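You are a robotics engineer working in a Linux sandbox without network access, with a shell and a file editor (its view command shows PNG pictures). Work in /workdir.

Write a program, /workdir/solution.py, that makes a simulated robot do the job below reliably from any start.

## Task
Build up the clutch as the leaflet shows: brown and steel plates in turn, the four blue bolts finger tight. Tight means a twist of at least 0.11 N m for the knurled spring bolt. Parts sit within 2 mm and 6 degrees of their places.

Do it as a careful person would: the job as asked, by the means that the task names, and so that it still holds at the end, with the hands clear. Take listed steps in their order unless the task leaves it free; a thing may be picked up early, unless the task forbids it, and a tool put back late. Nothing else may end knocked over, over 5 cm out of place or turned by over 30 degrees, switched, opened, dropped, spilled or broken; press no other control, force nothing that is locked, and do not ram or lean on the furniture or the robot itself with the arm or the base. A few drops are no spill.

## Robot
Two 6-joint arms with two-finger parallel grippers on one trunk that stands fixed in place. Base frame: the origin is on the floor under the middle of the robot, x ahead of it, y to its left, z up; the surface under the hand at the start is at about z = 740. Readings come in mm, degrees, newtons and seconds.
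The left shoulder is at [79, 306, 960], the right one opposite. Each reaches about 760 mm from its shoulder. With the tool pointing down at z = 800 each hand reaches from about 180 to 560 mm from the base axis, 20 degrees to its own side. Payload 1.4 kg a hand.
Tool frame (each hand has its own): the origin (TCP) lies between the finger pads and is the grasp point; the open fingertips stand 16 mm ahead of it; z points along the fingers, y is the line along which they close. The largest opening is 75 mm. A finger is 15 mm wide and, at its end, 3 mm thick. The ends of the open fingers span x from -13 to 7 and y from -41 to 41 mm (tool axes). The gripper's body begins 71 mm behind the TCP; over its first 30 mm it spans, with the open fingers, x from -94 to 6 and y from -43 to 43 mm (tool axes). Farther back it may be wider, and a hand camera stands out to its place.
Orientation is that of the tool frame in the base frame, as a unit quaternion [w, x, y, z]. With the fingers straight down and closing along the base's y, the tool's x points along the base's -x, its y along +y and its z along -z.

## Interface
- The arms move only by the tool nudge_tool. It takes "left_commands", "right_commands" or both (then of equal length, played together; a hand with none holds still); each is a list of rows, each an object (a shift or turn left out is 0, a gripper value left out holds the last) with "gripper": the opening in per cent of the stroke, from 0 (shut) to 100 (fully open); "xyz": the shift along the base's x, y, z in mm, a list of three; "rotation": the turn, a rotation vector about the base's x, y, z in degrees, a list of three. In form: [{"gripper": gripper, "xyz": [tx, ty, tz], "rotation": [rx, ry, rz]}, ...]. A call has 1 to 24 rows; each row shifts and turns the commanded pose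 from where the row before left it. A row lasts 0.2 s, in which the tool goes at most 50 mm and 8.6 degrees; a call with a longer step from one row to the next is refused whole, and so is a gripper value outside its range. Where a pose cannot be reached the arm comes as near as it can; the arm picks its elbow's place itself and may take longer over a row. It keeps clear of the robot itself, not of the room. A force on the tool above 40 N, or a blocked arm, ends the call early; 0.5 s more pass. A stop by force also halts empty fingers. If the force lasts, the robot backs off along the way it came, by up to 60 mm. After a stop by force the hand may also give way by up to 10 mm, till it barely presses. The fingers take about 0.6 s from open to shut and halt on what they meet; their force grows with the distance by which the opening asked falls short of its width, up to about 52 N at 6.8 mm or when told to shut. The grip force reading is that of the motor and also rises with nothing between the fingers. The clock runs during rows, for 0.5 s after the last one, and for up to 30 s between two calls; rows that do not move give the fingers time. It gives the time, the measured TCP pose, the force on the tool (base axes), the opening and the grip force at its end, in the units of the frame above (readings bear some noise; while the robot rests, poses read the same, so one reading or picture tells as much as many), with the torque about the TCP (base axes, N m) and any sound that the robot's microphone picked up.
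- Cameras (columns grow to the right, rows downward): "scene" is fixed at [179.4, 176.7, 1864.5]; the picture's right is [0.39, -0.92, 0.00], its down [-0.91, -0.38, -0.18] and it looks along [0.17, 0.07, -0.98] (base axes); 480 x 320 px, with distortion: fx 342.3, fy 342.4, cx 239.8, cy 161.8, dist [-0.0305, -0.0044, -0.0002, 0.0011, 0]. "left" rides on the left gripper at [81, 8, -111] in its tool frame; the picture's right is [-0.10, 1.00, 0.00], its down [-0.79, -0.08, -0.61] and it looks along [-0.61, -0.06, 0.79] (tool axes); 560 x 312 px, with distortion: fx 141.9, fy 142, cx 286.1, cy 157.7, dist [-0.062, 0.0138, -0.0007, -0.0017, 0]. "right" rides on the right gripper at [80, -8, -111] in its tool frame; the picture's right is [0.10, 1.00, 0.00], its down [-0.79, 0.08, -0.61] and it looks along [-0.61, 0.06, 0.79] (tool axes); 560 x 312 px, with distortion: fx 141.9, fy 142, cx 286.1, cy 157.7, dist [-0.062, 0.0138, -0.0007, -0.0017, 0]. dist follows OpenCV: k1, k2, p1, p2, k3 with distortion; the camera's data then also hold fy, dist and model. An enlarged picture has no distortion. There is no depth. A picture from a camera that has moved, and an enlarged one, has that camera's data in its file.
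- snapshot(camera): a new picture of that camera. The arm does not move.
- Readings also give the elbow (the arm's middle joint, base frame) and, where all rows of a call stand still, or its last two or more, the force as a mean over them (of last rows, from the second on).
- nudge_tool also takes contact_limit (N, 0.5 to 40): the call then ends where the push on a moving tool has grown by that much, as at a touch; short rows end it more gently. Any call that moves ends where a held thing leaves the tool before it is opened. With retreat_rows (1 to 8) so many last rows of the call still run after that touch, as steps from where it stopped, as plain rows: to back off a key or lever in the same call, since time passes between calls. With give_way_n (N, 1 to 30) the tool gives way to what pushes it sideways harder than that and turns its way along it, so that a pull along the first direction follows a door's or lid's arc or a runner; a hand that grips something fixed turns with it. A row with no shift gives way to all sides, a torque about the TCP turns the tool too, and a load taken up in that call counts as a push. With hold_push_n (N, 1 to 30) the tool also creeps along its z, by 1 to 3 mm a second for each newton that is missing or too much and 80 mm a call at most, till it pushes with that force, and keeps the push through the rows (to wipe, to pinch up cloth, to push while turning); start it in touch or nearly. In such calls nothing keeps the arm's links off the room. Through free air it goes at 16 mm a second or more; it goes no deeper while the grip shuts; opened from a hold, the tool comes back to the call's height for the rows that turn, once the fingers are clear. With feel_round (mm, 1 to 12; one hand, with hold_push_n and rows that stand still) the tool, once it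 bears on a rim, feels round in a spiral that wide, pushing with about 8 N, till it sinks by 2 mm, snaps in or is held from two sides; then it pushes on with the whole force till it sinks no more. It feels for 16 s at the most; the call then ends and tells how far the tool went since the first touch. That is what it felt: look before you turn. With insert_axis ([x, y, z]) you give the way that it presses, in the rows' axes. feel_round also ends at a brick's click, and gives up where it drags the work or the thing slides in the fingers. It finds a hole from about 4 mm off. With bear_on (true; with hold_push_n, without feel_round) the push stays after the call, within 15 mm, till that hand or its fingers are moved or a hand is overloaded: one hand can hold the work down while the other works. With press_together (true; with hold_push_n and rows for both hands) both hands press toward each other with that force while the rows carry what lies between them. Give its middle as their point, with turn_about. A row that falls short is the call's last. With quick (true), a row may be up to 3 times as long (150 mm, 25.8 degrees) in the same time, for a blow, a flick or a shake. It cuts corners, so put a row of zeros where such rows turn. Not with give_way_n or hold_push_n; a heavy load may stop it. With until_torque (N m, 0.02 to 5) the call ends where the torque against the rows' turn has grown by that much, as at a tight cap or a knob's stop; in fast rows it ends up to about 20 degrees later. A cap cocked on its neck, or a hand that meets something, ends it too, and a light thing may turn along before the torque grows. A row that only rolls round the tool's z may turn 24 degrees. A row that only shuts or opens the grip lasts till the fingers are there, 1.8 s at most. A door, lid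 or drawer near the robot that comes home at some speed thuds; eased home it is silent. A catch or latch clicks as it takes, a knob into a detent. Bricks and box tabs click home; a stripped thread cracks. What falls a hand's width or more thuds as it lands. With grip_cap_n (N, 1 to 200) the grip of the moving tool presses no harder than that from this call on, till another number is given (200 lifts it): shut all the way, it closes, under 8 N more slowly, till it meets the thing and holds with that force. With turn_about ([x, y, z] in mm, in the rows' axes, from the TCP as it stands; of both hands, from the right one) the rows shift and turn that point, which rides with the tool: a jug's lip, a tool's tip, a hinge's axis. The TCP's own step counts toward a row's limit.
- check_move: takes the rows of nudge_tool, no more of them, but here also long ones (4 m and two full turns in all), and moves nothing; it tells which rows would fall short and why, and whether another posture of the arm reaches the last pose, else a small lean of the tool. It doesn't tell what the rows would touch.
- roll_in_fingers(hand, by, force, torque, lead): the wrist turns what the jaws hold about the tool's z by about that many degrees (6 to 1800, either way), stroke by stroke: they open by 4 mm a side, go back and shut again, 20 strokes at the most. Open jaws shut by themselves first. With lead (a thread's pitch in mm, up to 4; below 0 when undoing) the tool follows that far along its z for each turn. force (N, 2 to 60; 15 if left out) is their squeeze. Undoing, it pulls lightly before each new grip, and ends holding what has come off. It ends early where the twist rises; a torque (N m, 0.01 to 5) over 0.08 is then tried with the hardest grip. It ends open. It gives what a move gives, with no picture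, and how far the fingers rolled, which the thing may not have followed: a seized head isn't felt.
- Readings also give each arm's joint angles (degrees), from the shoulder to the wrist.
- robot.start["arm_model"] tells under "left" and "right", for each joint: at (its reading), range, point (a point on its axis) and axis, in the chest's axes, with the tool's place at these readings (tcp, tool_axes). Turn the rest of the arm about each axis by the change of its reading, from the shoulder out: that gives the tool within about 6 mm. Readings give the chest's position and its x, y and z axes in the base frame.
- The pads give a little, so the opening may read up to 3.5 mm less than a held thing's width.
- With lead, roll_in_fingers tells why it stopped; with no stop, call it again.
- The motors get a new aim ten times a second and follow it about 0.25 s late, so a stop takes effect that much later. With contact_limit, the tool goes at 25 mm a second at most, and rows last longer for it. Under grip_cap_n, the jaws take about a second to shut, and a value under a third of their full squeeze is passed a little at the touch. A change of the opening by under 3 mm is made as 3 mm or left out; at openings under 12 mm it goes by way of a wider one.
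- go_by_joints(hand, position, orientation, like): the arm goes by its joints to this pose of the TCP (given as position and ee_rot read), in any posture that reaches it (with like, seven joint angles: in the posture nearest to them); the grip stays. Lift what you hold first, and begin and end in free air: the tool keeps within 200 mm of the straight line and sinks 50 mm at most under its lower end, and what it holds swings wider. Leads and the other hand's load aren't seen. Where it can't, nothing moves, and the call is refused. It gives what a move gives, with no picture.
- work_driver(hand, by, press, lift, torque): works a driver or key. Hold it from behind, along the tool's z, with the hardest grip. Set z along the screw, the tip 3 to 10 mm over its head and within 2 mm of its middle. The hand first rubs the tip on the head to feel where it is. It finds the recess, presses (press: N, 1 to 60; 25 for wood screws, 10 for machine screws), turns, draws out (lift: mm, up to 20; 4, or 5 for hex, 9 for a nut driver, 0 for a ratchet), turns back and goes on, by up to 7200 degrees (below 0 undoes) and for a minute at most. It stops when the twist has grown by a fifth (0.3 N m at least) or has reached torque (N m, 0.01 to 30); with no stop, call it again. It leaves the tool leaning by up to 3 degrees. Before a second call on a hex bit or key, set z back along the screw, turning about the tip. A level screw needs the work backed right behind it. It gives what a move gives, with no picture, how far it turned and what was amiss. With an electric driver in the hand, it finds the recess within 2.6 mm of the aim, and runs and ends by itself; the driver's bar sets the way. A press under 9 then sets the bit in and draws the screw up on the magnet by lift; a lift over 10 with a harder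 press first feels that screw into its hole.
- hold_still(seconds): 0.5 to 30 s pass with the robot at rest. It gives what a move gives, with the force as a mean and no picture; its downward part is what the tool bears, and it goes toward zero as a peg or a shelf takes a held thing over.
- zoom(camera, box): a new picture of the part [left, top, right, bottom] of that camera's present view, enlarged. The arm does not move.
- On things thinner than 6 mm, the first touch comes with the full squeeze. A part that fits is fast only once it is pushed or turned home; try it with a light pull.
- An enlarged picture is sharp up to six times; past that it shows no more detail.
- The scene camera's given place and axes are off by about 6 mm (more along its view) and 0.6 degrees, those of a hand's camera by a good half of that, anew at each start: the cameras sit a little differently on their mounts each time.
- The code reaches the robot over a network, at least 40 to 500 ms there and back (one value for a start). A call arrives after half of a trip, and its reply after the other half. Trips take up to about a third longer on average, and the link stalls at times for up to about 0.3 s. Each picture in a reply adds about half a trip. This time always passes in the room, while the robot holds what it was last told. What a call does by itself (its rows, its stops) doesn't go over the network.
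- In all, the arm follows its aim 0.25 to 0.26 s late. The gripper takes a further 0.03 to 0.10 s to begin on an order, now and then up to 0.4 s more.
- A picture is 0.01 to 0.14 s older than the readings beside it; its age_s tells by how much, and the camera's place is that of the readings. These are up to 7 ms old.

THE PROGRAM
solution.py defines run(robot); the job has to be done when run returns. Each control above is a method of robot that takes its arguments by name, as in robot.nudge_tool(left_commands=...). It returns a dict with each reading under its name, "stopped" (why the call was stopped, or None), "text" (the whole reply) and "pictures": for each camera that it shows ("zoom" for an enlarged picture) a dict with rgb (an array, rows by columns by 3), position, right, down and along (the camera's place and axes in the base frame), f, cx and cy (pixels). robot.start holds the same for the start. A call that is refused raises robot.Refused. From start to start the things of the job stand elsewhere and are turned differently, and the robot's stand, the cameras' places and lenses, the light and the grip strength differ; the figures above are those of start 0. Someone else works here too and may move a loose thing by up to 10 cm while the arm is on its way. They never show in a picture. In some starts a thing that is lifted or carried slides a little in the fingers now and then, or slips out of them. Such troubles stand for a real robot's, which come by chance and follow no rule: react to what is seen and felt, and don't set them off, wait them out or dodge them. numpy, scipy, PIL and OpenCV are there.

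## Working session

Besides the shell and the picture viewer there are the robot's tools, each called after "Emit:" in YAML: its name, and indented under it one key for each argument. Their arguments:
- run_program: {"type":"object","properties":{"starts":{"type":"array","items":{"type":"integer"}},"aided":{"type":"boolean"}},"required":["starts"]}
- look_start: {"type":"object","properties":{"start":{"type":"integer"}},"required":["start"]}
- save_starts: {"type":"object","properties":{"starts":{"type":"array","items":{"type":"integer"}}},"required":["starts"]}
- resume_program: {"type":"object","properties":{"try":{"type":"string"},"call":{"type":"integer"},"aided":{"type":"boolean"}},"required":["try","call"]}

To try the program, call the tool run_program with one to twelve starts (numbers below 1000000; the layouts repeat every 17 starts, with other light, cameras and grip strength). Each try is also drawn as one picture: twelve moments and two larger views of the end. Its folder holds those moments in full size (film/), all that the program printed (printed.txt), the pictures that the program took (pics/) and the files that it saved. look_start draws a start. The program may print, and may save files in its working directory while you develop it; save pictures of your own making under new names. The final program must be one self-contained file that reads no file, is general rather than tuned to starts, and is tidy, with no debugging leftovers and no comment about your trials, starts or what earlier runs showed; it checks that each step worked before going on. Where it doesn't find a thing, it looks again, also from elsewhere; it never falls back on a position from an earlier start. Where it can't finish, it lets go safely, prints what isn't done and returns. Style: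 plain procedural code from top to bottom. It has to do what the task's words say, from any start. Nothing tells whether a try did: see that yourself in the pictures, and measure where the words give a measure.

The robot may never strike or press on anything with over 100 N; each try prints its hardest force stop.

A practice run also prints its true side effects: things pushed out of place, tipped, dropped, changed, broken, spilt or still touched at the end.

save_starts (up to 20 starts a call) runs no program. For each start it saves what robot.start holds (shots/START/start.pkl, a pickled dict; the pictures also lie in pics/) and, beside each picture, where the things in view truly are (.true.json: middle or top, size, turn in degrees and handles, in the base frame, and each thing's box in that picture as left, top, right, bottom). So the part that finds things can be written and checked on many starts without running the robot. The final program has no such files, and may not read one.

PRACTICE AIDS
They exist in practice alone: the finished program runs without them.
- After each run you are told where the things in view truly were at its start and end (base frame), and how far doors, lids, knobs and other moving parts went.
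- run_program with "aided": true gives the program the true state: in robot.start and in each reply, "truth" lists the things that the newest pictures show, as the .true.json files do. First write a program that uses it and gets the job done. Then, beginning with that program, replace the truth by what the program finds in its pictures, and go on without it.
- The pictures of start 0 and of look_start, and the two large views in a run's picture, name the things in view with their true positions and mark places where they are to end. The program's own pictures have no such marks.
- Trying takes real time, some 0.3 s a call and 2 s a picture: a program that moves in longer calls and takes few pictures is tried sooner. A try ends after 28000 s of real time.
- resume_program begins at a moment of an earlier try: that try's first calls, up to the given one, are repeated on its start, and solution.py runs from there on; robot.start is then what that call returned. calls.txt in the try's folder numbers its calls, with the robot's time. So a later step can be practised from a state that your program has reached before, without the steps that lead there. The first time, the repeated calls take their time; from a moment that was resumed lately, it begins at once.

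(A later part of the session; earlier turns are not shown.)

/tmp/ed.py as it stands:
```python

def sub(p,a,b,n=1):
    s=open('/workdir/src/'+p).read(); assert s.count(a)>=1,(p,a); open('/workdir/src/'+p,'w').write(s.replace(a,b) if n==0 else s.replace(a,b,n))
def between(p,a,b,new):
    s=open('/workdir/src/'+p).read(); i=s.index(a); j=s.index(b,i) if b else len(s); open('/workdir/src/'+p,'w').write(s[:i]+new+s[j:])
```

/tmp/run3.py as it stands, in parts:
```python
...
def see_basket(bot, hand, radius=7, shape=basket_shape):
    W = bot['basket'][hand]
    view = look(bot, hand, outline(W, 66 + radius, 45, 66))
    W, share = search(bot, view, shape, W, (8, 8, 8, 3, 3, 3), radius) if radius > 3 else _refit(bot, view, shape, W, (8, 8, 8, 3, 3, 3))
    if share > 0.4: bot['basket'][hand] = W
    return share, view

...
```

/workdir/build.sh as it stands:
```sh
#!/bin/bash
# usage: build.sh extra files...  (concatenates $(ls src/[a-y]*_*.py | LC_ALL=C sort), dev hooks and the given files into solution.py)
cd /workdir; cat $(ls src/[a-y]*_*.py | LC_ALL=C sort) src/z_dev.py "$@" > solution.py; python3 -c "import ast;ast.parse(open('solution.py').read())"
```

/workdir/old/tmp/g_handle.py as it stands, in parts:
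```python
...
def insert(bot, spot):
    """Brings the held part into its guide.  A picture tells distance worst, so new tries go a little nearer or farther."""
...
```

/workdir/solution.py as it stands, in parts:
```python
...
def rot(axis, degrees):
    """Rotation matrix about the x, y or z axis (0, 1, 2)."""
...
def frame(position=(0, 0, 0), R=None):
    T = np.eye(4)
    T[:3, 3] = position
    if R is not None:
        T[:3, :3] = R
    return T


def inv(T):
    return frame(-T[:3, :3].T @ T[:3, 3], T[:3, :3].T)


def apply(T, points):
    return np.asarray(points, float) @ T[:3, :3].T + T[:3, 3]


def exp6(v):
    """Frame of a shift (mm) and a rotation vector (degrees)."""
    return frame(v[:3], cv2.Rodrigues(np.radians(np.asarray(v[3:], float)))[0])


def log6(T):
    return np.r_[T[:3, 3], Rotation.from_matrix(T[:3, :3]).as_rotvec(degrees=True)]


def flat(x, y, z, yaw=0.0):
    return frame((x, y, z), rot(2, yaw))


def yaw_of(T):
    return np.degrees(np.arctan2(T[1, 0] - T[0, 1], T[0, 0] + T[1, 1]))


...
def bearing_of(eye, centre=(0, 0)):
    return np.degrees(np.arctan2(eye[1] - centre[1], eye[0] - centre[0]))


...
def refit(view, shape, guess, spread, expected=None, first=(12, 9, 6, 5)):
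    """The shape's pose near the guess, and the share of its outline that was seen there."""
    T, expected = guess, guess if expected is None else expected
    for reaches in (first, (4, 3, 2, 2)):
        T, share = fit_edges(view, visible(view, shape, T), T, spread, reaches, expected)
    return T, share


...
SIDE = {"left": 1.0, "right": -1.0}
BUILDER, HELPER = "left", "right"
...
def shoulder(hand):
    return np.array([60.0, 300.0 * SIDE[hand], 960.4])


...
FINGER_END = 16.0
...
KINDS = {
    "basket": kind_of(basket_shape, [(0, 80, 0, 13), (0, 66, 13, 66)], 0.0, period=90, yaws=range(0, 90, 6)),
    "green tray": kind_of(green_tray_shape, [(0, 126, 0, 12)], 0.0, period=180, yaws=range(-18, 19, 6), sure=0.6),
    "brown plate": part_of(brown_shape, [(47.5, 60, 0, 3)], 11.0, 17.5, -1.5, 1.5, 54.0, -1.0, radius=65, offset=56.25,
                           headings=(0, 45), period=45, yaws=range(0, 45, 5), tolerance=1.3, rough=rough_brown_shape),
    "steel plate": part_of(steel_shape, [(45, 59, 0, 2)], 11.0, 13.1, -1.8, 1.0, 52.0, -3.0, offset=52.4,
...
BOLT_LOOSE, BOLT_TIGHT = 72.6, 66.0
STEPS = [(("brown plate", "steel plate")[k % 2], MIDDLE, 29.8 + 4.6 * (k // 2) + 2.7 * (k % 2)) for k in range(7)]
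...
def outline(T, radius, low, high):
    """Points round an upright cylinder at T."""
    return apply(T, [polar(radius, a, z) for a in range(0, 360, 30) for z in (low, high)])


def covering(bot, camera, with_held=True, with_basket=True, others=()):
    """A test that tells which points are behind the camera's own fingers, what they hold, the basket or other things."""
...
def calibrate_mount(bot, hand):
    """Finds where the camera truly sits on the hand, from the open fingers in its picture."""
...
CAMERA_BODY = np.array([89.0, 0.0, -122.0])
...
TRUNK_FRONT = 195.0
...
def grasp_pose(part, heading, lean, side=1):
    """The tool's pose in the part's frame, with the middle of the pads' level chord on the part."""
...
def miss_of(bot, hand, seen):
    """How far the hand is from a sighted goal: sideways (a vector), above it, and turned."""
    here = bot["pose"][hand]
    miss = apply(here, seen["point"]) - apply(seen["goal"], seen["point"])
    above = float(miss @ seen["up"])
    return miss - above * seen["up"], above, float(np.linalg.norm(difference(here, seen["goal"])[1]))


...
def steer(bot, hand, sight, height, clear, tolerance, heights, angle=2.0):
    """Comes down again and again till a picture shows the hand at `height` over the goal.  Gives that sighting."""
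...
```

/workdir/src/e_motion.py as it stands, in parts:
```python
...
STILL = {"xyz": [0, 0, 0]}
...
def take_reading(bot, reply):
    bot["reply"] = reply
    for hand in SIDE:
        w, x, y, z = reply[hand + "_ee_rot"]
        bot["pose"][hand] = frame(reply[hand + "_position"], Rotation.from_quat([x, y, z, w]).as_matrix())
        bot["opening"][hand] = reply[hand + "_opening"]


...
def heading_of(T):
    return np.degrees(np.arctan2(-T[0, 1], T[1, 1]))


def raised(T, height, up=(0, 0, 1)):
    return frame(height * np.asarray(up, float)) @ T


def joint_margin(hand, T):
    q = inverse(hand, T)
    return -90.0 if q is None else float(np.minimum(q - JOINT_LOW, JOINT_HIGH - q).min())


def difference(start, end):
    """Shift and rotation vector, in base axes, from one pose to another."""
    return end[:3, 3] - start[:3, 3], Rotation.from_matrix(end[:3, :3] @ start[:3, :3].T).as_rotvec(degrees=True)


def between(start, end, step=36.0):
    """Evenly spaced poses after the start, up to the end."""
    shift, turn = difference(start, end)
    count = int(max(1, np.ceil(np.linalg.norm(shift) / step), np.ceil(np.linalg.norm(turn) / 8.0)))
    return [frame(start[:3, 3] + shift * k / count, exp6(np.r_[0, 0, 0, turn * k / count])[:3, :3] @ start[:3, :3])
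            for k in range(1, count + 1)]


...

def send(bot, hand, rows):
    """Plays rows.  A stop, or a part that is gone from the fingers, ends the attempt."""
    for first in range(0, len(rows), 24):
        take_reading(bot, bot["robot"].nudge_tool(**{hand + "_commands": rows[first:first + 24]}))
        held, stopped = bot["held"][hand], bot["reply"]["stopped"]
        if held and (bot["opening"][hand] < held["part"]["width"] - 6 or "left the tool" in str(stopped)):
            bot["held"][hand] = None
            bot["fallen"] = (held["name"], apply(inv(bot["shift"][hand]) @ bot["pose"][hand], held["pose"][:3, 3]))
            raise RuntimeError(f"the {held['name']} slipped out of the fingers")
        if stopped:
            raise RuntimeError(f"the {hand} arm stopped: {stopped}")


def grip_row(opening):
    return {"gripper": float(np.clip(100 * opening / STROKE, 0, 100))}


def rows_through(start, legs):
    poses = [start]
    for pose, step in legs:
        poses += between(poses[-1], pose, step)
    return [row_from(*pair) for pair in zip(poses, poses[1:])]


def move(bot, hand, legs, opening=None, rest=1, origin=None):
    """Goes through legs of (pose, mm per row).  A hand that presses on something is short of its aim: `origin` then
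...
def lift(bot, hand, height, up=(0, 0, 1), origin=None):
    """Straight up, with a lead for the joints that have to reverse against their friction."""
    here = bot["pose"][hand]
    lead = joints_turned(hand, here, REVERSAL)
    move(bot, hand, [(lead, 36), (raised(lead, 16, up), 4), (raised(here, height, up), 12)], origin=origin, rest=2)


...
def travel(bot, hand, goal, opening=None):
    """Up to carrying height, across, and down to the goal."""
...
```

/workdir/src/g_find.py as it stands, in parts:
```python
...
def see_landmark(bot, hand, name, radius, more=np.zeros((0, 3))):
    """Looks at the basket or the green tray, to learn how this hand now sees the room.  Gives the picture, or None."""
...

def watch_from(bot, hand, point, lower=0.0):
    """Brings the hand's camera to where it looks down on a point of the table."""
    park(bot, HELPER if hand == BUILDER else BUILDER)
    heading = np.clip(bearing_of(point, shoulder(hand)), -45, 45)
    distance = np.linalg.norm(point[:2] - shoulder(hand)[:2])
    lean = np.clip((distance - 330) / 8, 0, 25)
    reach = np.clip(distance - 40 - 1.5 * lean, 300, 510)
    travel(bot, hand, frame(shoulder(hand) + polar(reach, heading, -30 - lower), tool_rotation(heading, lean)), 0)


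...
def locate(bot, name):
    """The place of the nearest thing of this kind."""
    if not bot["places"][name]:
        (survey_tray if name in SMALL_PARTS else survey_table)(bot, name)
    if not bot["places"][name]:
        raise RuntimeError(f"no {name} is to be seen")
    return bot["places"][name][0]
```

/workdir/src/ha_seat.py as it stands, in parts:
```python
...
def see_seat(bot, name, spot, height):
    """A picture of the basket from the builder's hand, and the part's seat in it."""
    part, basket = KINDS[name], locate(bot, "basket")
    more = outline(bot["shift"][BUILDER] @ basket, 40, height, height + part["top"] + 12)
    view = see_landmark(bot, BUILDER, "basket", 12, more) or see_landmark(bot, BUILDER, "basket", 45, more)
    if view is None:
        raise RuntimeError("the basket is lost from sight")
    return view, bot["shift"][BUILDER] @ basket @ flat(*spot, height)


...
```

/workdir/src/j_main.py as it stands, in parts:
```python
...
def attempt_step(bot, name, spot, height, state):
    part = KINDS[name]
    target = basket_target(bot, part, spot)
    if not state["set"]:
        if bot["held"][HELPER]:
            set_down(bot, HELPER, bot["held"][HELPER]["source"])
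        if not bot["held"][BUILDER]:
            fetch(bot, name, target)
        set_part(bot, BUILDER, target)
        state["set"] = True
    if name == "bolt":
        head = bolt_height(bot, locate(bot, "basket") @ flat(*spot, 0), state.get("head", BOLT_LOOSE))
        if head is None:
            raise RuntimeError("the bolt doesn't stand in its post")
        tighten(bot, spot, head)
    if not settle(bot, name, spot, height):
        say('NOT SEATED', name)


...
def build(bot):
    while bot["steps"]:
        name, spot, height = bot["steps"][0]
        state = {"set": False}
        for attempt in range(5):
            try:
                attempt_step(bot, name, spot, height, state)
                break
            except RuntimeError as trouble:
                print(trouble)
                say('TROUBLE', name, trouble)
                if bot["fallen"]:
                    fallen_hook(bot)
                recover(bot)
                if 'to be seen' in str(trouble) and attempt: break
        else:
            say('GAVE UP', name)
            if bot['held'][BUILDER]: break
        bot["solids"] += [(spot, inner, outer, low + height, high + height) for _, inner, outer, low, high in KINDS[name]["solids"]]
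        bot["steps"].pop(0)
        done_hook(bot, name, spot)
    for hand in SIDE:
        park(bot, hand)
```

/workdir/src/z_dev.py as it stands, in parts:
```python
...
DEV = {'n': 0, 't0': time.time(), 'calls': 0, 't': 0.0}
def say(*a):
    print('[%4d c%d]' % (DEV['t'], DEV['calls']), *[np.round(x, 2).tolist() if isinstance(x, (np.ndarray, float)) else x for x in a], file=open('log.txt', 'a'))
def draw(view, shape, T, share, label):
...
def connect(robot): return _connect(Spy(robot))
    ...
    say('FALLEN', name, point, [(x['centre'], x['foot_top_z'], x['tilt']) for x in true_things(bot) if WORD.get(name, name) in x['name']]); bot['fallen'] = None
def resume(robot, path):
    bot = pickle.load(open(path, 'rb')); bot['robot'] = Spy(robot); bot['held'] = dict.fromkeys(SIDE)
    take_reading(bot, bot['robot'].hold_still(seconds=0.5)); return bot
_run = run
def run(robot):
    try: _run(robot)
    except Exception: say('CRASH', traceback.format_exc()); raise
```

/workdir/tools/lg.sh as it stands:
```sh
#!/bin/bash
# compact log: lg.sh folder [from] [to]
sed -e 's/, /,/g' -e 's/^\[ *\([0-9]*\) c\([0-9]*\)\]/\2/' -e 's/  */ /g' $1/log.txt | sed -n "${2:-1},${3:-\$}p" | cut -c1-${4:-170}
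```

View /tmp/m.png

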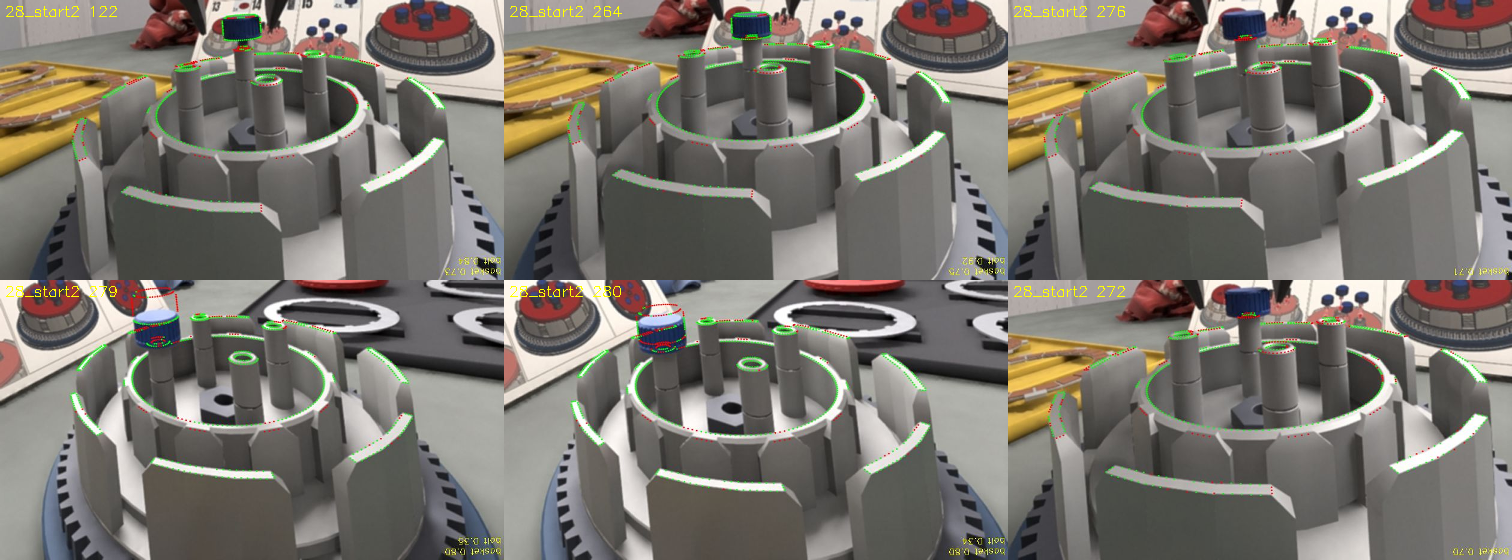

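```bash
cd /workdir; cat > src/i_bolts.py <<'E'


# ---------------------------------------------------------------- turning the bolts

BOSS_TOP = 69.0
LEAST_TWIST = 0.11


def bolt_height(bot, post, guesses):
    """The height of the bolt's head over the table, from a picture; None if it doesn't stand in the post."""
    view = see_landmark(bot, BUILDER, "basket", 12, outline(bot["shift"][BUILDER] @ post, 12, BOLT_TIGHT, max(guesses) + 14))
    if view is None:
        return None
    axis = bot["shift"][BUILDER] @ post
    view["hidden"] = covering(bot, BUILDER, with_held=False)
    pose, share = max([refit(view, bolt_shape, axis @ flat(0, 0, guess), (0.25, 0.25, 3, 0.3, 0.3, 1), first=(6, 5)) for guess in guesses],
                      key=lambda fit: fit[1])
    draw(view, bolt_shape, pose, share, 'bolt')
    say('   bolt', share, log6(inv(axis) @ pose)[:3])
    return (inv(axis) @ pose)[2, 3] if share > 0.45 else None


def finger_height(head):
    """The fingertips stay over the spring and the pressure plate's boss."""
    return max(head + 2.5, BOSS_TOP + 2.5)


def plan_stroke(bot, post):
    """Tool poses along the longest easy clockwise stroke round the post, with the fingertips at its foot's level."""
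    grip = {"tip": 0.0, "touch": 3.5, "offset": 0.0}
    axis = bot["shift"][BUILDER] @ post
    toward = bearing_of(axis[:3, 3], shoulder(BUILDER)) - yaw_of(axis)
    options = []
    for lean in range(12, 53, 4):
        ends = []
        for way in (1, -1):
            for swing in range(0, 76, 5):
                T = axis @ flat(0, 0, 80) @ grasp_pose(grip, toward + way * swing, lean)
                if joint_margin(BUILDER, T) < 7 or apply(T, CAMERA_BODY)[0] < TRUNK_FRONT:
                    break
            ends.append(swing - 5)
        options.append((sum(ends) - 1.3 * lean, lean, ends))
    _, lean, (before, after) = max(options)
    if before + after < 20:
        raise RuntimeError("the bolt is out of reach")
    say('stroke', lean, before, after)
    headings = np.linspace(toward + before, toward - after, int(np.ceil((before + after) / 36)) + 1)
    return [post @ grasp_pose(grip, heading, lean) for heading in headings], before + after


def twist_on(bot, post):
    """The torque with which the bolt bears against the hand, about the post, with the joints' friction in it."""
    axis, reply = bot["shift"][BUILDER] @ post, bot["reply"]
    lever = (bot["pose"][BUILDER] - axis)[:3, 3] / 1000
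    return float((np.array(reply[BUILDER + "_moment"]) + np.cross(lever, reply[BUILDER + "_wrist_force"])) @ axis[:3, 2])


def swing(bot, sent, poses, opening=None, rest=1):
    """Turns the hand through the poses from where it was last sent.  Gives where it is sent now."""
    rows = rows_through(sent, [(T, 12) for T in poses]) + [STILL] * rest
    stopped = play(bot, BUILDER, rows if opening is None else [grip_row(opening)] + rows)
    if stopped and "left the tool" not in stopped:
        raise RuntimeError(f"the {BUILDER} arm stopped: {stopped}")
    return bot["pose"][BUILDER] if stopped else poses[-1]


def learn_stroke(bot, stroke, height, opening):
    """Swings the hand over the bolt, to learn how the readings err at each pose of the stroke."""
    shifts = []
    for pose in stroke[::-1]:
        goal = bot["shift"][BUILDER] @ raised(pose, height)
        if shifts:
            move(bot, BUILDER, [(goal, 12)], rest=2)
        else:
            travel(bot, BUILDER, goal, opening)
        see_basket(bot, 15)
        shifts.insert(0, bot["shift"][BUILDER])
    return shifts


def tighten(bot, spot, head):
    """Turns the bolt that stands in a post, stroke by stroke, till it is down and a firm grip feels it tight."""
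    post, width = locate(bot, "basket") @ flat(*spot, 0), KINDS["bolt"]["width"]
    stroke, angle = plan_stroke(bot, post)
    hand, wide = BUILDER, width + 14
    shifts = learn_stroke(bot, stroke, head + 19, wide)

    def start_of_stroke():
        return {"goal": bot["shift"][hand] @ raised(stroke[0], finger_height(head)), "up": bot["shift"][hand][:3, 2], "point": [0, 0, FINGER_END]}

    steer(bot, hand, lambda: see_basket(bot, 8) and start_of_stroke(), 0.0, 13.0, 2.0, (-1.0, 2.0))
    shifts[0], sent = bot["shift"][hand], bot["pose"][hand]
    lead, free, firm = np.zeros(3), [], 0
    for count in range(int(360 * 12 / angle)):
        path = [shift @ raised(pose, finger_height(head)) for shift, pose in zip(shifts, stroke)]
        if head > BOLT_TIGHT + 1.2 or not free:
            end = len(path)
            sent = swing(bot, sent, [raised(T, -1.2 * (head > BOLT_TIGHT + 3)) for T in path[1:]], width - 3.3, 3)
            free.append(twist_on(bot, post))
            say('  stroke', count, 'head', head, 'twist', free[-1], bot['reply']['left_moment'][2], bot['opening'][hand], bot['reply']['left_finger_force'], (bot['pose'][hand] - path[-1])[:3, 3])
        else:
            for end in range(2, len(path) + 1):
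                sent = swing(bot, sent, [path[end - 1]], width - 5.4 if end == 2 else None, 3)
                twist = twist_on(bot, post) - min(np.median(free), 0.15)
                say('  firm', count, end, 'head', head, 'twist', twist, bot['reply']['left_moment'][2], bot['opening'][hand], bot['reply']['left_finger_force'], (bot['pose'][hand] - path[end - 1])[:3, 3], np.linalg.norm(difference(bot['pose'][hand], path[end - 1])[1]))
                if twist > 1.4 * LEAST_TWIST and bot["opening"][hand] > width - 3:
                    firm += 1
                    break
        gripped = bot["opening"][hand] > width - 2.6
        head = max(BOLT_TIGHT, head - angle / 360 * (end - 1) / (len(path) - 1))
        back = path[end - 2:0:-1]
        for again in range(5):
            sent = swing(bot, sent, back + [frame(lead) @ path[0]], wide)
            if again or count < 2 or count % 3 == 2 or not gripped or head < BOLT_TIGHT + 1.5:
                seen = bolt_height(bot, post, head + np.array([0, -2, 2]))
                head = head if seen is None else (head + seen) / 2
            aside, above, _ = miss_of(bot, hand, start_of_stroke())
            say('     back', rot(2, -heading_of(path[0])) @ aside, above, lead)
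            lead = np.clip(lead - 0.7 * (aside + [0, 0, above]), -12, 12)
            if np.linalg.norm(aside) < 3.5 and -2 < above < 2.5:
                break
            back = [frame(lead) @ between(path[0], path[1])[1]]
        if firm >= 2 and head < BOLT_TIGHT + 1.3:
            tight_hook(bot, sent, path, post)
            lift(bot, hand, 45, bot["shift"][hand][:3, 2])
            return
    raise RuntimeError("the bolt doesn't get tight")
E
python3 - <<'E'
exec(open('/tmp/ed.py').read())
between('e_motion.py','def send(','def grip_row','''def play(bot, hand, rows):
    """Plays rows; tells why they were stopped, if they were."""
    for first in range(0, len(rows), 24):
        take_reading(bot, bot["robot"].nudge_tool(**{hand + "_commands": rows[first:first + 24]}))
        if bot["reply"]["stopped"]:
            return bot["reply"]["stopped"]
    return None


def send(bot, hand, rows):
    """Plays rows.  A stop, or a part that is gone from the fingers, ends the attempt."""
    stopped, held = play(bot, hand, rows), bot["held"][hand]
    if held and (bot["opening"][hand] < held["part"]["width"] - 6 or "left the tool" in str(stopped)):
        bot["held"][hand] = None
        bot["fallen"] = (held["name"], apply(inv(bot["shift"][hand]) @ bot["pose"][hand], held["pose"][:3, 3]))
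        raise RuntimeError(f"the {held['name']} slipped out of the fingers")
    if stopped:
        raise RuntimeError(f"the {hand} arm stopped: {stopped}")


''')
sub('g_find.py','def watch_from(','''def see_basket(bot, radius, more=np.zeros((0, 3))):
    view = see_landmark(bot, BUILDER, "basket", radius, more) or see_landmark(bot, BUILDER, "basket", 45, more)
    if view is None:
        raise RuntimeError("the basket is lost from sight")
    return view


def watch_from(''')
between('ha_seat.py','    more = outline(bot["shift"][BUILDER] @ basket, 40','    return view, bot','''    view = see_basket(bot, 12, outline(bot["shift"][BUILDER] @ basket, 40, height, height + part["top"] + 12))
''')
sub('j_main.py','state.get("head", BOLT_LOOSE))','np.arange(BOLT_TIGHT, 80, 2))')
sub('z_dev.py','def resume(','''def tight_hook(bot, sent, path, post): pass
def resume(''')
E
cat > /tmp/t2.py <<'E'
def tight_hook(bot, sent, path, post):
    if len(bot['steps']) != 4: return
    sent = swing(bot, sent, [path[1]], 33.7)
    sent = swing(bot, sent, [sent], 0)
    steps = between(sent, path[0], 0.5)
    a, b = sent, path[0]
    for k in range(1, 13):
        f = k / 24; s, t = difference(a, b); T = frame(a[:3, 3] + f * s, exp6(np.r_[0, 0, 0, f * t])[:3, :3] @ a[:3, :3])
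        sent = swing(bot, sent, [T], None, 3)
        say('UNDO', np.linalg.norm(f * t), np.linalg.norm(difference(a, bot['pose']['left'])[1]), twist_on(bot, post), bot['reply']['left_moment'][2])
    sent = swing(bot, sent, [path[1]], None, 3); say('REDO', twist_on(bot, post), bot['reply']['left_moment'][2], bot['opening']['left'])
    if len(path) > 2:
        sent = swing(bot, sent, between(path[1], path[2])[:2], None, 3); say('REDO', twist_on(bot, post), bot['reply']['left_moment'][2], bot['opening']['left'])
    swing(bot, sent, [sent], 33.7)
def run(robot):
    try:
        DEV['limit'] = 850
        bot = connect(robot)
        for hand in SIDE: calibrate_mount(bot, hand)
        locate(bot, 'basket')
        bot['steps'] = STEPS[-4:]
        build(bot)
    except TimeoutError: say('LIMIT')
    except Exception: say('CRASH', traceback.format_exc())
E
./build.sh /tmp/t2.py; python3 -m pyflakes solution.py 2>/dev/null | head
```

```text
(no output)
```

Emit:
run_program:
  starts: [0,2,16]
  aided: true

```text
start 0: the program ran to its end; ended at 605 s after 278 calls; force stops 0; side effects: cl bolt1 is still touched; picture: runs/029_start0/film.png
truly, at the start (base frame, mm): clutch basket on its stand middle [499.0, 291.0, 773.0], turned -92.0 degrees; brown friction plate middle [469.0, 674.0, 752.0], turned -68.0 degrees; steel drive plate middle [477.0, 47.0, 752.0], turned -90.0 degrees; brown friction plate middle [468.0, 520.0, 752.0], turned -68.0 degrees; steel drive plate middle [323.0, 47.0, 752.0], turned -90.0 degrees; brown friction plate middle [315.0, 675.0, 752.0], turned -68.0 degrees; steel drive plate middle [323.0, -107.0, 752.0], turned -90.0 degrees; brown friction plate middle [314.0, 521.0, 752.0], turned -68.0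 degrees; clutch push rod middle [271.0, 372.0, 762.0], turned -97.0 degrees; clutch pusher middle [264.0, 321.0, 754.0], turned -97.0 degrees; needle thrust bearing middle [258.0, 269.0, 752.0], turned -97.0 degrees; thrust washer middle [251.0, 217.0, 752.0], turned -97.0 degrees; red pressure plate middle [477.0, -107.0, 761.0], turned -90.0 degrees; clutch spring middle [358.0, 361.0, 759.0], turned -97.0 degrees; clutch spring middle [352.0, 310.0, 759.0], turned -97.0 degrees; clutch spring middle [345.0, 258.0, 759.0], turned -97.0 degrees
truly, at the end (base frame, mm): clutch basket on its stand middle [499.0, 292.0, 773.0], turned -92.0 degrees; brown friction plate middle [469.0, 674.0, 752.0], turned -68.0 degrees; steel drive plate middle [477.0, 47.0, 752.0], turned -90.0 degrees; brown friction plate middle [468.0, 520.0, 752.0], turned -68.0 degrees; steel drive plate middle [323.0, 47.0, 752.0], turned -90.0 degrees; brown friction plate middle [315.0, 675.0, 752.0], turned -68.0 degrees; steel drive plate middle [323.0, -107.0, 752.0], turned -90.0 degrees; brown friction plate middle [314.0, 521.0, 752.0], turned -68.0 degrees; clutch push rod middle [271.0, 372.0, 762.0], turned -97.0 degrees; clutch pusher middle [265.0, 320.0, 754.0], turned -97.0 degrees; needle thrust bearing middle [258.0, 269.0, 752.0], turned -97.0 degrees; thrust washer middle [252.0, 217.0, 752.0], turned -97.0 degrees; red pressure plate middle [477.0, -107.0, 761.0], turned -90.0 degrees; clutch spring middle [358.0, 361.0, 759.0], turned -97.0 degrees; clutch spring middle [352.0, 310.0, 759.0], turned -97.0 degrees; clutch spring middle [346.0, 258.0, 759.0], turned -97.0 degrees

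start 2: the program ran to its end; ended at 572 s after 275 calls; force stops 0; side effects: cl bolt1 is still touched; picture: runs/029_start2/film.png
truly, at the start (base frame, mm): clutch basket on its stand middle [590.0, 79.0, 773.0], turned -92.0 degrees; brown friction plate middle [584.0, 459.0, 752.0], turned -62.0 degrees; steel drive plate middle [577.0, -153.0, 752.0], turned -90.0 degrees; brown friction plate middle [598.0, 306.0, 752.0], turned -62.0 degrees; steel drive plate middle [423.0, -153.0, 752.0], turned -90.0 degrees; brown friction plate middle [430.0, 445.0, 752.0], turned -62.0 degrees; steel drive plate middle [423.0, -307.0, 752.0], turned -90.0 degrees; brown friction plate middle [444.0, 292.0, 752.0], turned -62.0 degrees; clutch push rod middle [359.0, 143.0, 762.0], turned -93.0 degrees; clutch pusher middle [357.0, 91.0, 754.0], turned -93.0 degrees; needle thrust bearing middle [354.0, 39.0, 752.0], turned -93.0 degrees; thrust washer middle [352.0, -13.0, 752.0], turned -93.0 degrees; red pressure plate middle [577.0, -307.0, 761.0], turned -90.0 degrees; clutch spring middle [456.0, 158.0, 759.0], turned 66.0 degrees; clutch spring middle [458.0, 73.0, 759.0], turned 35.0 degrees; clutch spring middle [442.0, 35.0, 759.0], turned -93.0 degrees
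truly, at the end (base frame, mm): clutch basket on its stand middle [590.0, 79.0, 773.0], turned -92.0 degrees; brown friction plate middle [584.0, 459.0, 752.0], turned -62.0 degrees; steel drive plate middle [577.0, -153.0, 752.0], turned -90.0 degrees; brown friction plate middle [598.0, 306.0, 752.0], turned -62.0 degrees; steel drive plate middle [423.0, -153.0, 752.0], turned -90.0 degrees; brown friction plate middle [430.0, 445.0, 752.0], turned -62.0 degrees; steel drive plate middle [423.0, -307.0, 752.0], turned -90.0 degrees; brown friction plate middle [444.0, 292.0, 752.0], turned -62.0 degrees; clutch pusher middle [357.0, 91.0, 754.0], turned -93.0 degrees; needle thrust bearing middle [354.0, 39.0, 752.0], turned -93.0 degrees; thrust washer middle [352.0, -12.0, 752.0], turned -93.0 degrees; red pressure plate middle [577.0, -307.0, 761.0], turned -90.0 degrees; clutch spring middle [458.0, 73.0, 759.0], turned 35.0 degrees; clutch spring middle [442.0, 35.0, 759.0], turned -93.0 degrees; clutch spring middle [454.0, -2.0, 759.0], turned 75.0 degrees; knurled spring bolt middle [610.0, 97.0, 806.0], turned -85.0 degrees

start 16: the program ran to its end; ended at 584 s after 295 calls; force stops 0; side effects: cl bolt1 is still touched; picture: runs/029_start16/film.png
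truly, at the start (base frame, mm): clutch basket on its stand middle [639.0, 27.0, 773.0], turned -86.0 degrees; brown friction plate middle [662.0, 422.0, 752.0], turned -68.0 degrees; steel drive plate middle [627.0, -203.0, 752.0], turned -90.0 degrees; brown friction plate middle [659.0, 268.0, 752.0], turned -68.0 degrees; steel drive plate middle [473.0, -203.0, 752.0], turned -90.0 degrees; brown friction plate middle [508.0, 425.0, 752.0], turned -68.0 degrees; steel drive plate middle [473.0, -357.0, 752.0], turned -90.0 degrees; brown friction plate middle [505.0, 271.0, 752.0], turned -68.0 degrees; clutch pusher middle [423.0, 45.0, 754.0], turned -92.0 degrees; needle thrust bearing middle [421.0, -7.0, 752.0], turned -92.0 degrees; thrust washer middle [420.0, -59.0, 752.0], turned -92.0 degrees; red pressure plate middle [627.0, -357.0, 761.0], turned -90.0 degrees; clutch spring middle [512.0, 94.0, 759.0], turned -92.0 degrees; clutch spring middle [675.0, -88.0, 755.0], turned -126.0 degrees; clutch spring middle [521.0, 2.0, 759.0], turned 32.0 degrees; clutch spring middle [508.0, -62.0, 759.0], turned -92.0 degrees
truly, at the end (base frame, mm): clutch basket on its stand middle [639.0, 27.0, 773.0], turned -86.0 degrees; brown friction plate middle [662.0, 422.0, 752.0], turned -68.0 degrees; steel drive plate middle [627.0, -203.0, 752.0], turned -90.0 degrees; brown friction plate middle [659.0, 268.0, 752.0], turned -68.0 degrees; steel drive plate middle [473.0, -203.0, 752.0], turned -90.0 degrees; brown friction plate middle [508.0, 425.0, 752.0], turned -68.0 degrees; steel drive plate middle [473.0, -357.0, 752.0], turned -90.0 degrees; brown friction plate middle [505.0, 271.0, 752.0], turned -68.0 degrees; clutch pusher middle [423.0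, 45.0, 754.0], turned -92.0 degrees; needle thrust bearing middle [422.0, -7.0, 752.0], turned -92.0 degrees; thrust washer middle [420.0, -59.0, 752.0], turned -92.0 degrees; red pressure plate middle [627.0, -357.0, 761.0], turned -90.0 degrees; clutch spring middle [513.0, 94.0, 759.0], turned -92.0 degrees; clutch spring middle [675.0, -88.0, 755.0], turned -126.0 degrees; clutch spring middle [521.0, 1.0, 759.0], turned 32.0 degrees; clutch spring middle [508.0, -62.0, 759.0], turned -92.0 degrees
```

```bash
cd /workdir; for s in 0 2 16; do echo == $s; tools/lg.sh runs/029_start$s | grep -E 'firm|UNDO|REDO|TROUBLE|STOP|DONE|SEAT|TEXT|LIMIT|CRASH| stroke [0-9]* [0-9]' | cut -c1-100 | head -40; grep -c 'stroke.*head' runs/029_start$s/log.txt;  grep -c ' back ' runs/029_start$s/log.txt; done
```

```text
== 0
75 stroke 12 70 70
124 firm 13 2 head 67.18 twist 0.0 0.05 17.8 25.7 [-0.11,-0.52,-0.89] 0.54
125 firm 13 3 head 67.18 twist 0.02 0.07 17.8 25.2 [0.0,-0.97,-1.05] 0.41
126 firm 13 4 head 67.18 twist -0.01 0.03 17.8 26.0 [-0.83,-0.69,-1.36] 0.43
127 firm 13 5 head 67.18 twist -0.01 0.04 17.8 25.6 [0.64,0.16,-0.1] 0.39
130 firm 14 2 head 66.8 twist 0.03 0.08 17.8 25.1 [0.49,-0.02,-0.39] 0.58
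131 firm 14 3 head 66.8 twist 0.0 0.06 17.8 25.2 [0.6,-0.37,-0.55] 0.49
132 firm 14 4 head 66.8 twist 0.02 0.05 17.8 25.8 [-0.03,-0.49,-0.66] 0.49
133 firm 14 5 head 66.8 twist 0.0 0.04 17.8 26.1 [1.04,-0.64,0.3] 0.4
136 firm 15 2 head 66.42 twist -0.04 0.02 17.8 25.3 [0.79,-0.52,-0.69] 0.73
137 firm 15 3 head 66.42 twist 0.03 0.09 17.8 25.5 [0.9,-0.57,-0.55] 0.63
138 firm 15 4 head 66.42 twist 0.26 0.3 17.8 26.3 [-0.03,-1.19,-1.26] 1.65
141 firm 16 2 head 66.1 twist 0.28 0.33 17.8 25.3 [0.49,-0.22,0.11] 1.6
146 UNDO 1.45 0.48 -0.11 -0.09
147 UNDO 2.91 1.03 -0.17 -0.16
148 UNDO 4.36 2.46 -0.17 -0.15
149 UNDO 5.81 3.52 -0.18 -0.19
150 UNDO 7.26 5.22 -0.17 -0.17
151 UNDO 8.72 6.62 -0.2 -0.19
152 UNDO 10.17 8.33 -0.18 -0.19
153 UNDO 11.62 9.74 -0.19 -0.15
154 UNDO 13.07 11.14 -0.18 -0.15
155 UNDO 14.53 12.48 -0.21 -0.2
156 UNDO 15.98 14.29 -0.13 -0.14
157 UNDO 17.43 15.85 -0.2 -0.16
158 REDO 0.61 0.58 17.4
159 REDO 0.45 0.45 17.8
162 SEAT bolt 0.85 [0.09,0.14,0.23,0.06,0.14,0.0]
163 DONE 17 bolt real 457 cpu 27
187 stroke 12 70 70
241 firm 14 2 head 66.94 twist 0.0 0.07 17.8 25.1 [1.37,-0.72,-0.35] 0.81
242 firm 14 3 head 66.94 twist -0.02 0.04 17.8 25.1 [1.29,-0.84,-0.28] 0.75
243 firm 14 4 head 66.94 twist -0.01 0.06 17.8 25.5 [1.02,-2.13,-0.2] 0.44
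244 firm 14 5 head 66.94 twist 0.01 0.07 17.8 25.0 [1.01,-1.37,0.02] 0.15
247 firm 15 2 head 66.59 twist -0.0 0.06 17.8 25.6 [0.57,-0.72,-0.15] 1.0
248 firm 15 3 head 66.59 twist 0.01 0.08 17.8 25.6 [0.39,-0.44,-0.28] 0.71
249 firm 15 4 head 66.59 twist 0.21 0.27 17.8 25.7 [-0.58,-1.13,0.1] 1.49
252 firm 16 2 head 66.33 twist 0.21 0.27 17.8 25.8 [-0.53,-1.92,0.45] 1.72
256 SEAT bolt 0.88 [0.1,0.14,0.59,-0.43,-0.05,0.03]
257 DONE 18 bolt real 806 cpu 33
27
35
== 2
77 stroke 44 55 55
144 firm 19 2 head 67.18 twist -0.07 0.06 17.9 23.8 [0.41,2.69,-1.31] 1.36
145 firm 19 3 head 67.18 twist -0.08 0.06 17.9 23.4 [-0.3,1.35,-3.01] 1.09
146 firm 19 4 head 67.18 twist -0.02 0.07 17.9 23.6 [0.62,1.95,-2.61] 1.38
147 firm 19 5 head 67.18 twist -0.0 0.05 17.9 23.8 [-0.12,-0.01,-1.62] 1.0
150 firm 20 2 head 66.93 twist -0.02 0.1 17.9 24.3 [-0.09,2.69,-1.91] 1.12
151 firm 20 3 head 66.93 twist 0.02 0.15 17.9 24.2 [-0.8,1.95,-3.61] 1.25
152 firm 20 4 head 66.93 twist 0.11 0.2 17.9 24.9 [1.62,1.65,-3.21] 1.56
153 firm 20 5 head 66.93 twist 0.06 0.24 17.9 23.1 [1.58,-3.41,-0.92] 0.84
156 firm 21 2 head 66.71 twist 0.21 0.33 17.9 28.5 [-0.99,2.19,-2.01] 2.08
159 firm 22 2 head 66.71 twist 0.22 0.33 17.9 28.8 [-0.69,2.59,-2.01] 1.84
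164 UNDO 1.15 1.11 0.03 0.05
165 UNDO 2.3 1.49 -0.24 -0.19
166 UNDO 3.44 2.29 -0.16 -0.12
167 UNDO 4.59 3.27 -0.23 -0.18
168 UNDO 5.74 4.06 -0.25 -0.2
169 UNDO 6.89 5.43 -0.22 -0.21
170 UNDO 8.04 6.39 -0.24 -0.19
171 UNDO 9.18 7.45 -0.22 -0.17
172 UNDO 10.33 8.91 -0.16 -0.11
173 UNDO 11.48 10.04 -0.19 -0.14
174 UNDO 12.63 10.76 -0.21 -0.16
175 UNDO 13.77 12.38 -0.2 -0.15
176 REDO 0.63 0.61 18.4
177 REDO 0.48 0.46 18.4
180 SEAT bolt 0.97 [0.66,-0.1,0.18,0.34,0.53,0.0]
181 DONE 17 bolt real 508 cpu 31
211 stroke 40 60 60
274 firm 17 2 head 67.12 twist -0.07 0.06 17.9 23.7 [0.28,2.17,-2.69] 0.88
275 firm 17 3 head 67.12 twist -0.05 0.09 17.9 23.8 [-0.36,1.16,-3.83] 0.68
275 LIMIT
36
42
== 16
78 stroke 52 35 35
162 firm 28 2 head 67.19 twist -0.07 0.09 17.8 30.9 [0.02,1.4,-2.16] 1.24
163 firm 28 3 head 67.19 twist 0.04 0.09 17.8 30.0 [1.88,2.24,-0.32] 1.57
166 firm 29 2 head 67.01 twist -0.1 0.06 17.8 34.8 [1.32,1.2,0.14] 1.13
167 firm 29 3 head 67.01 twist -0.04 0.08 17.8 35.2 [2.18,0.94,2.08] 1.49
170 firm 30 2 head 66.82 twist -0.08 0.08 17.8 32.7 [2.22,1.5,-0.66] 0.76
171 firm 30 3 head 66.82 twist 0.01 0.08 17.8 32.1 [2.78,-0.06,0.58] 1.62
174 firm 31 2 head 66.64 twist -0.1 0.06 17.8 31.8 [1.62,0.3,0.14] 1.34
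175 firm 31 3 head 66.64 twist 0.31 0.39 17.8 32.4 [2.78,0.94,1.28] 2.31
178 firm 32 2 head 66.48 twist 0.22 0.37 17.8 36.4 [1.62,2.1,-1.66] 1.96
183 UNDO 1.46 0.95 -0.16 -0.17
184 UNDO 2.92 1.71 -0.2 -0.18
185 UNDO 4.38 3.23 -0.2 -0.18
186 UNDO 5.83 4.68 -0.17 -0.19
187 UNDO 7.29 6.11 -0.25 -0.22
188 UNDO 8.75 7.63 -0.22 -0.19
189 UNDO 10.21 9.13 -0.23 -0.19
190 UNDO 11.67 10.36 -0.2 -0.16
191 UNDO 13.13 11.79 -0.2 -0.2
192 UNDO 14.59 13.18 -0.16 -0.12
193 UNDO 16.04 14.97 -0.16 -0.12
194 UNDO 17.5 16.15 -0.19 -0.14
195 REDO 0.2 0.2 17.5
196 REDO 0.73 0.67 17.5
199 SEAT bolt 1.0 [0.17,-0.24,0.53,0.16,0.27,0.0]
200 DONE 17 bolt real 526 cpu 27
226 stroke 52 40 40
295 LIMIT
50
57
```

```bash
cd /workdir; python3 - <<'E'
exec(open('/tmp/ed.py').read())
sub('i_bolts.py','width - 5.4 if','width - 6.6 if')
sub('j_main.py',"for attempt in range(5):","for attempt in range(3 if name == 'bolt' else 5):")
sub('z_dev.py',"    try: _run(robot)\n","    try: _run(robot)\n    except TimeoutError: say('LIMIT')\n")
E
./build.sh
```

```text
(no output)
```

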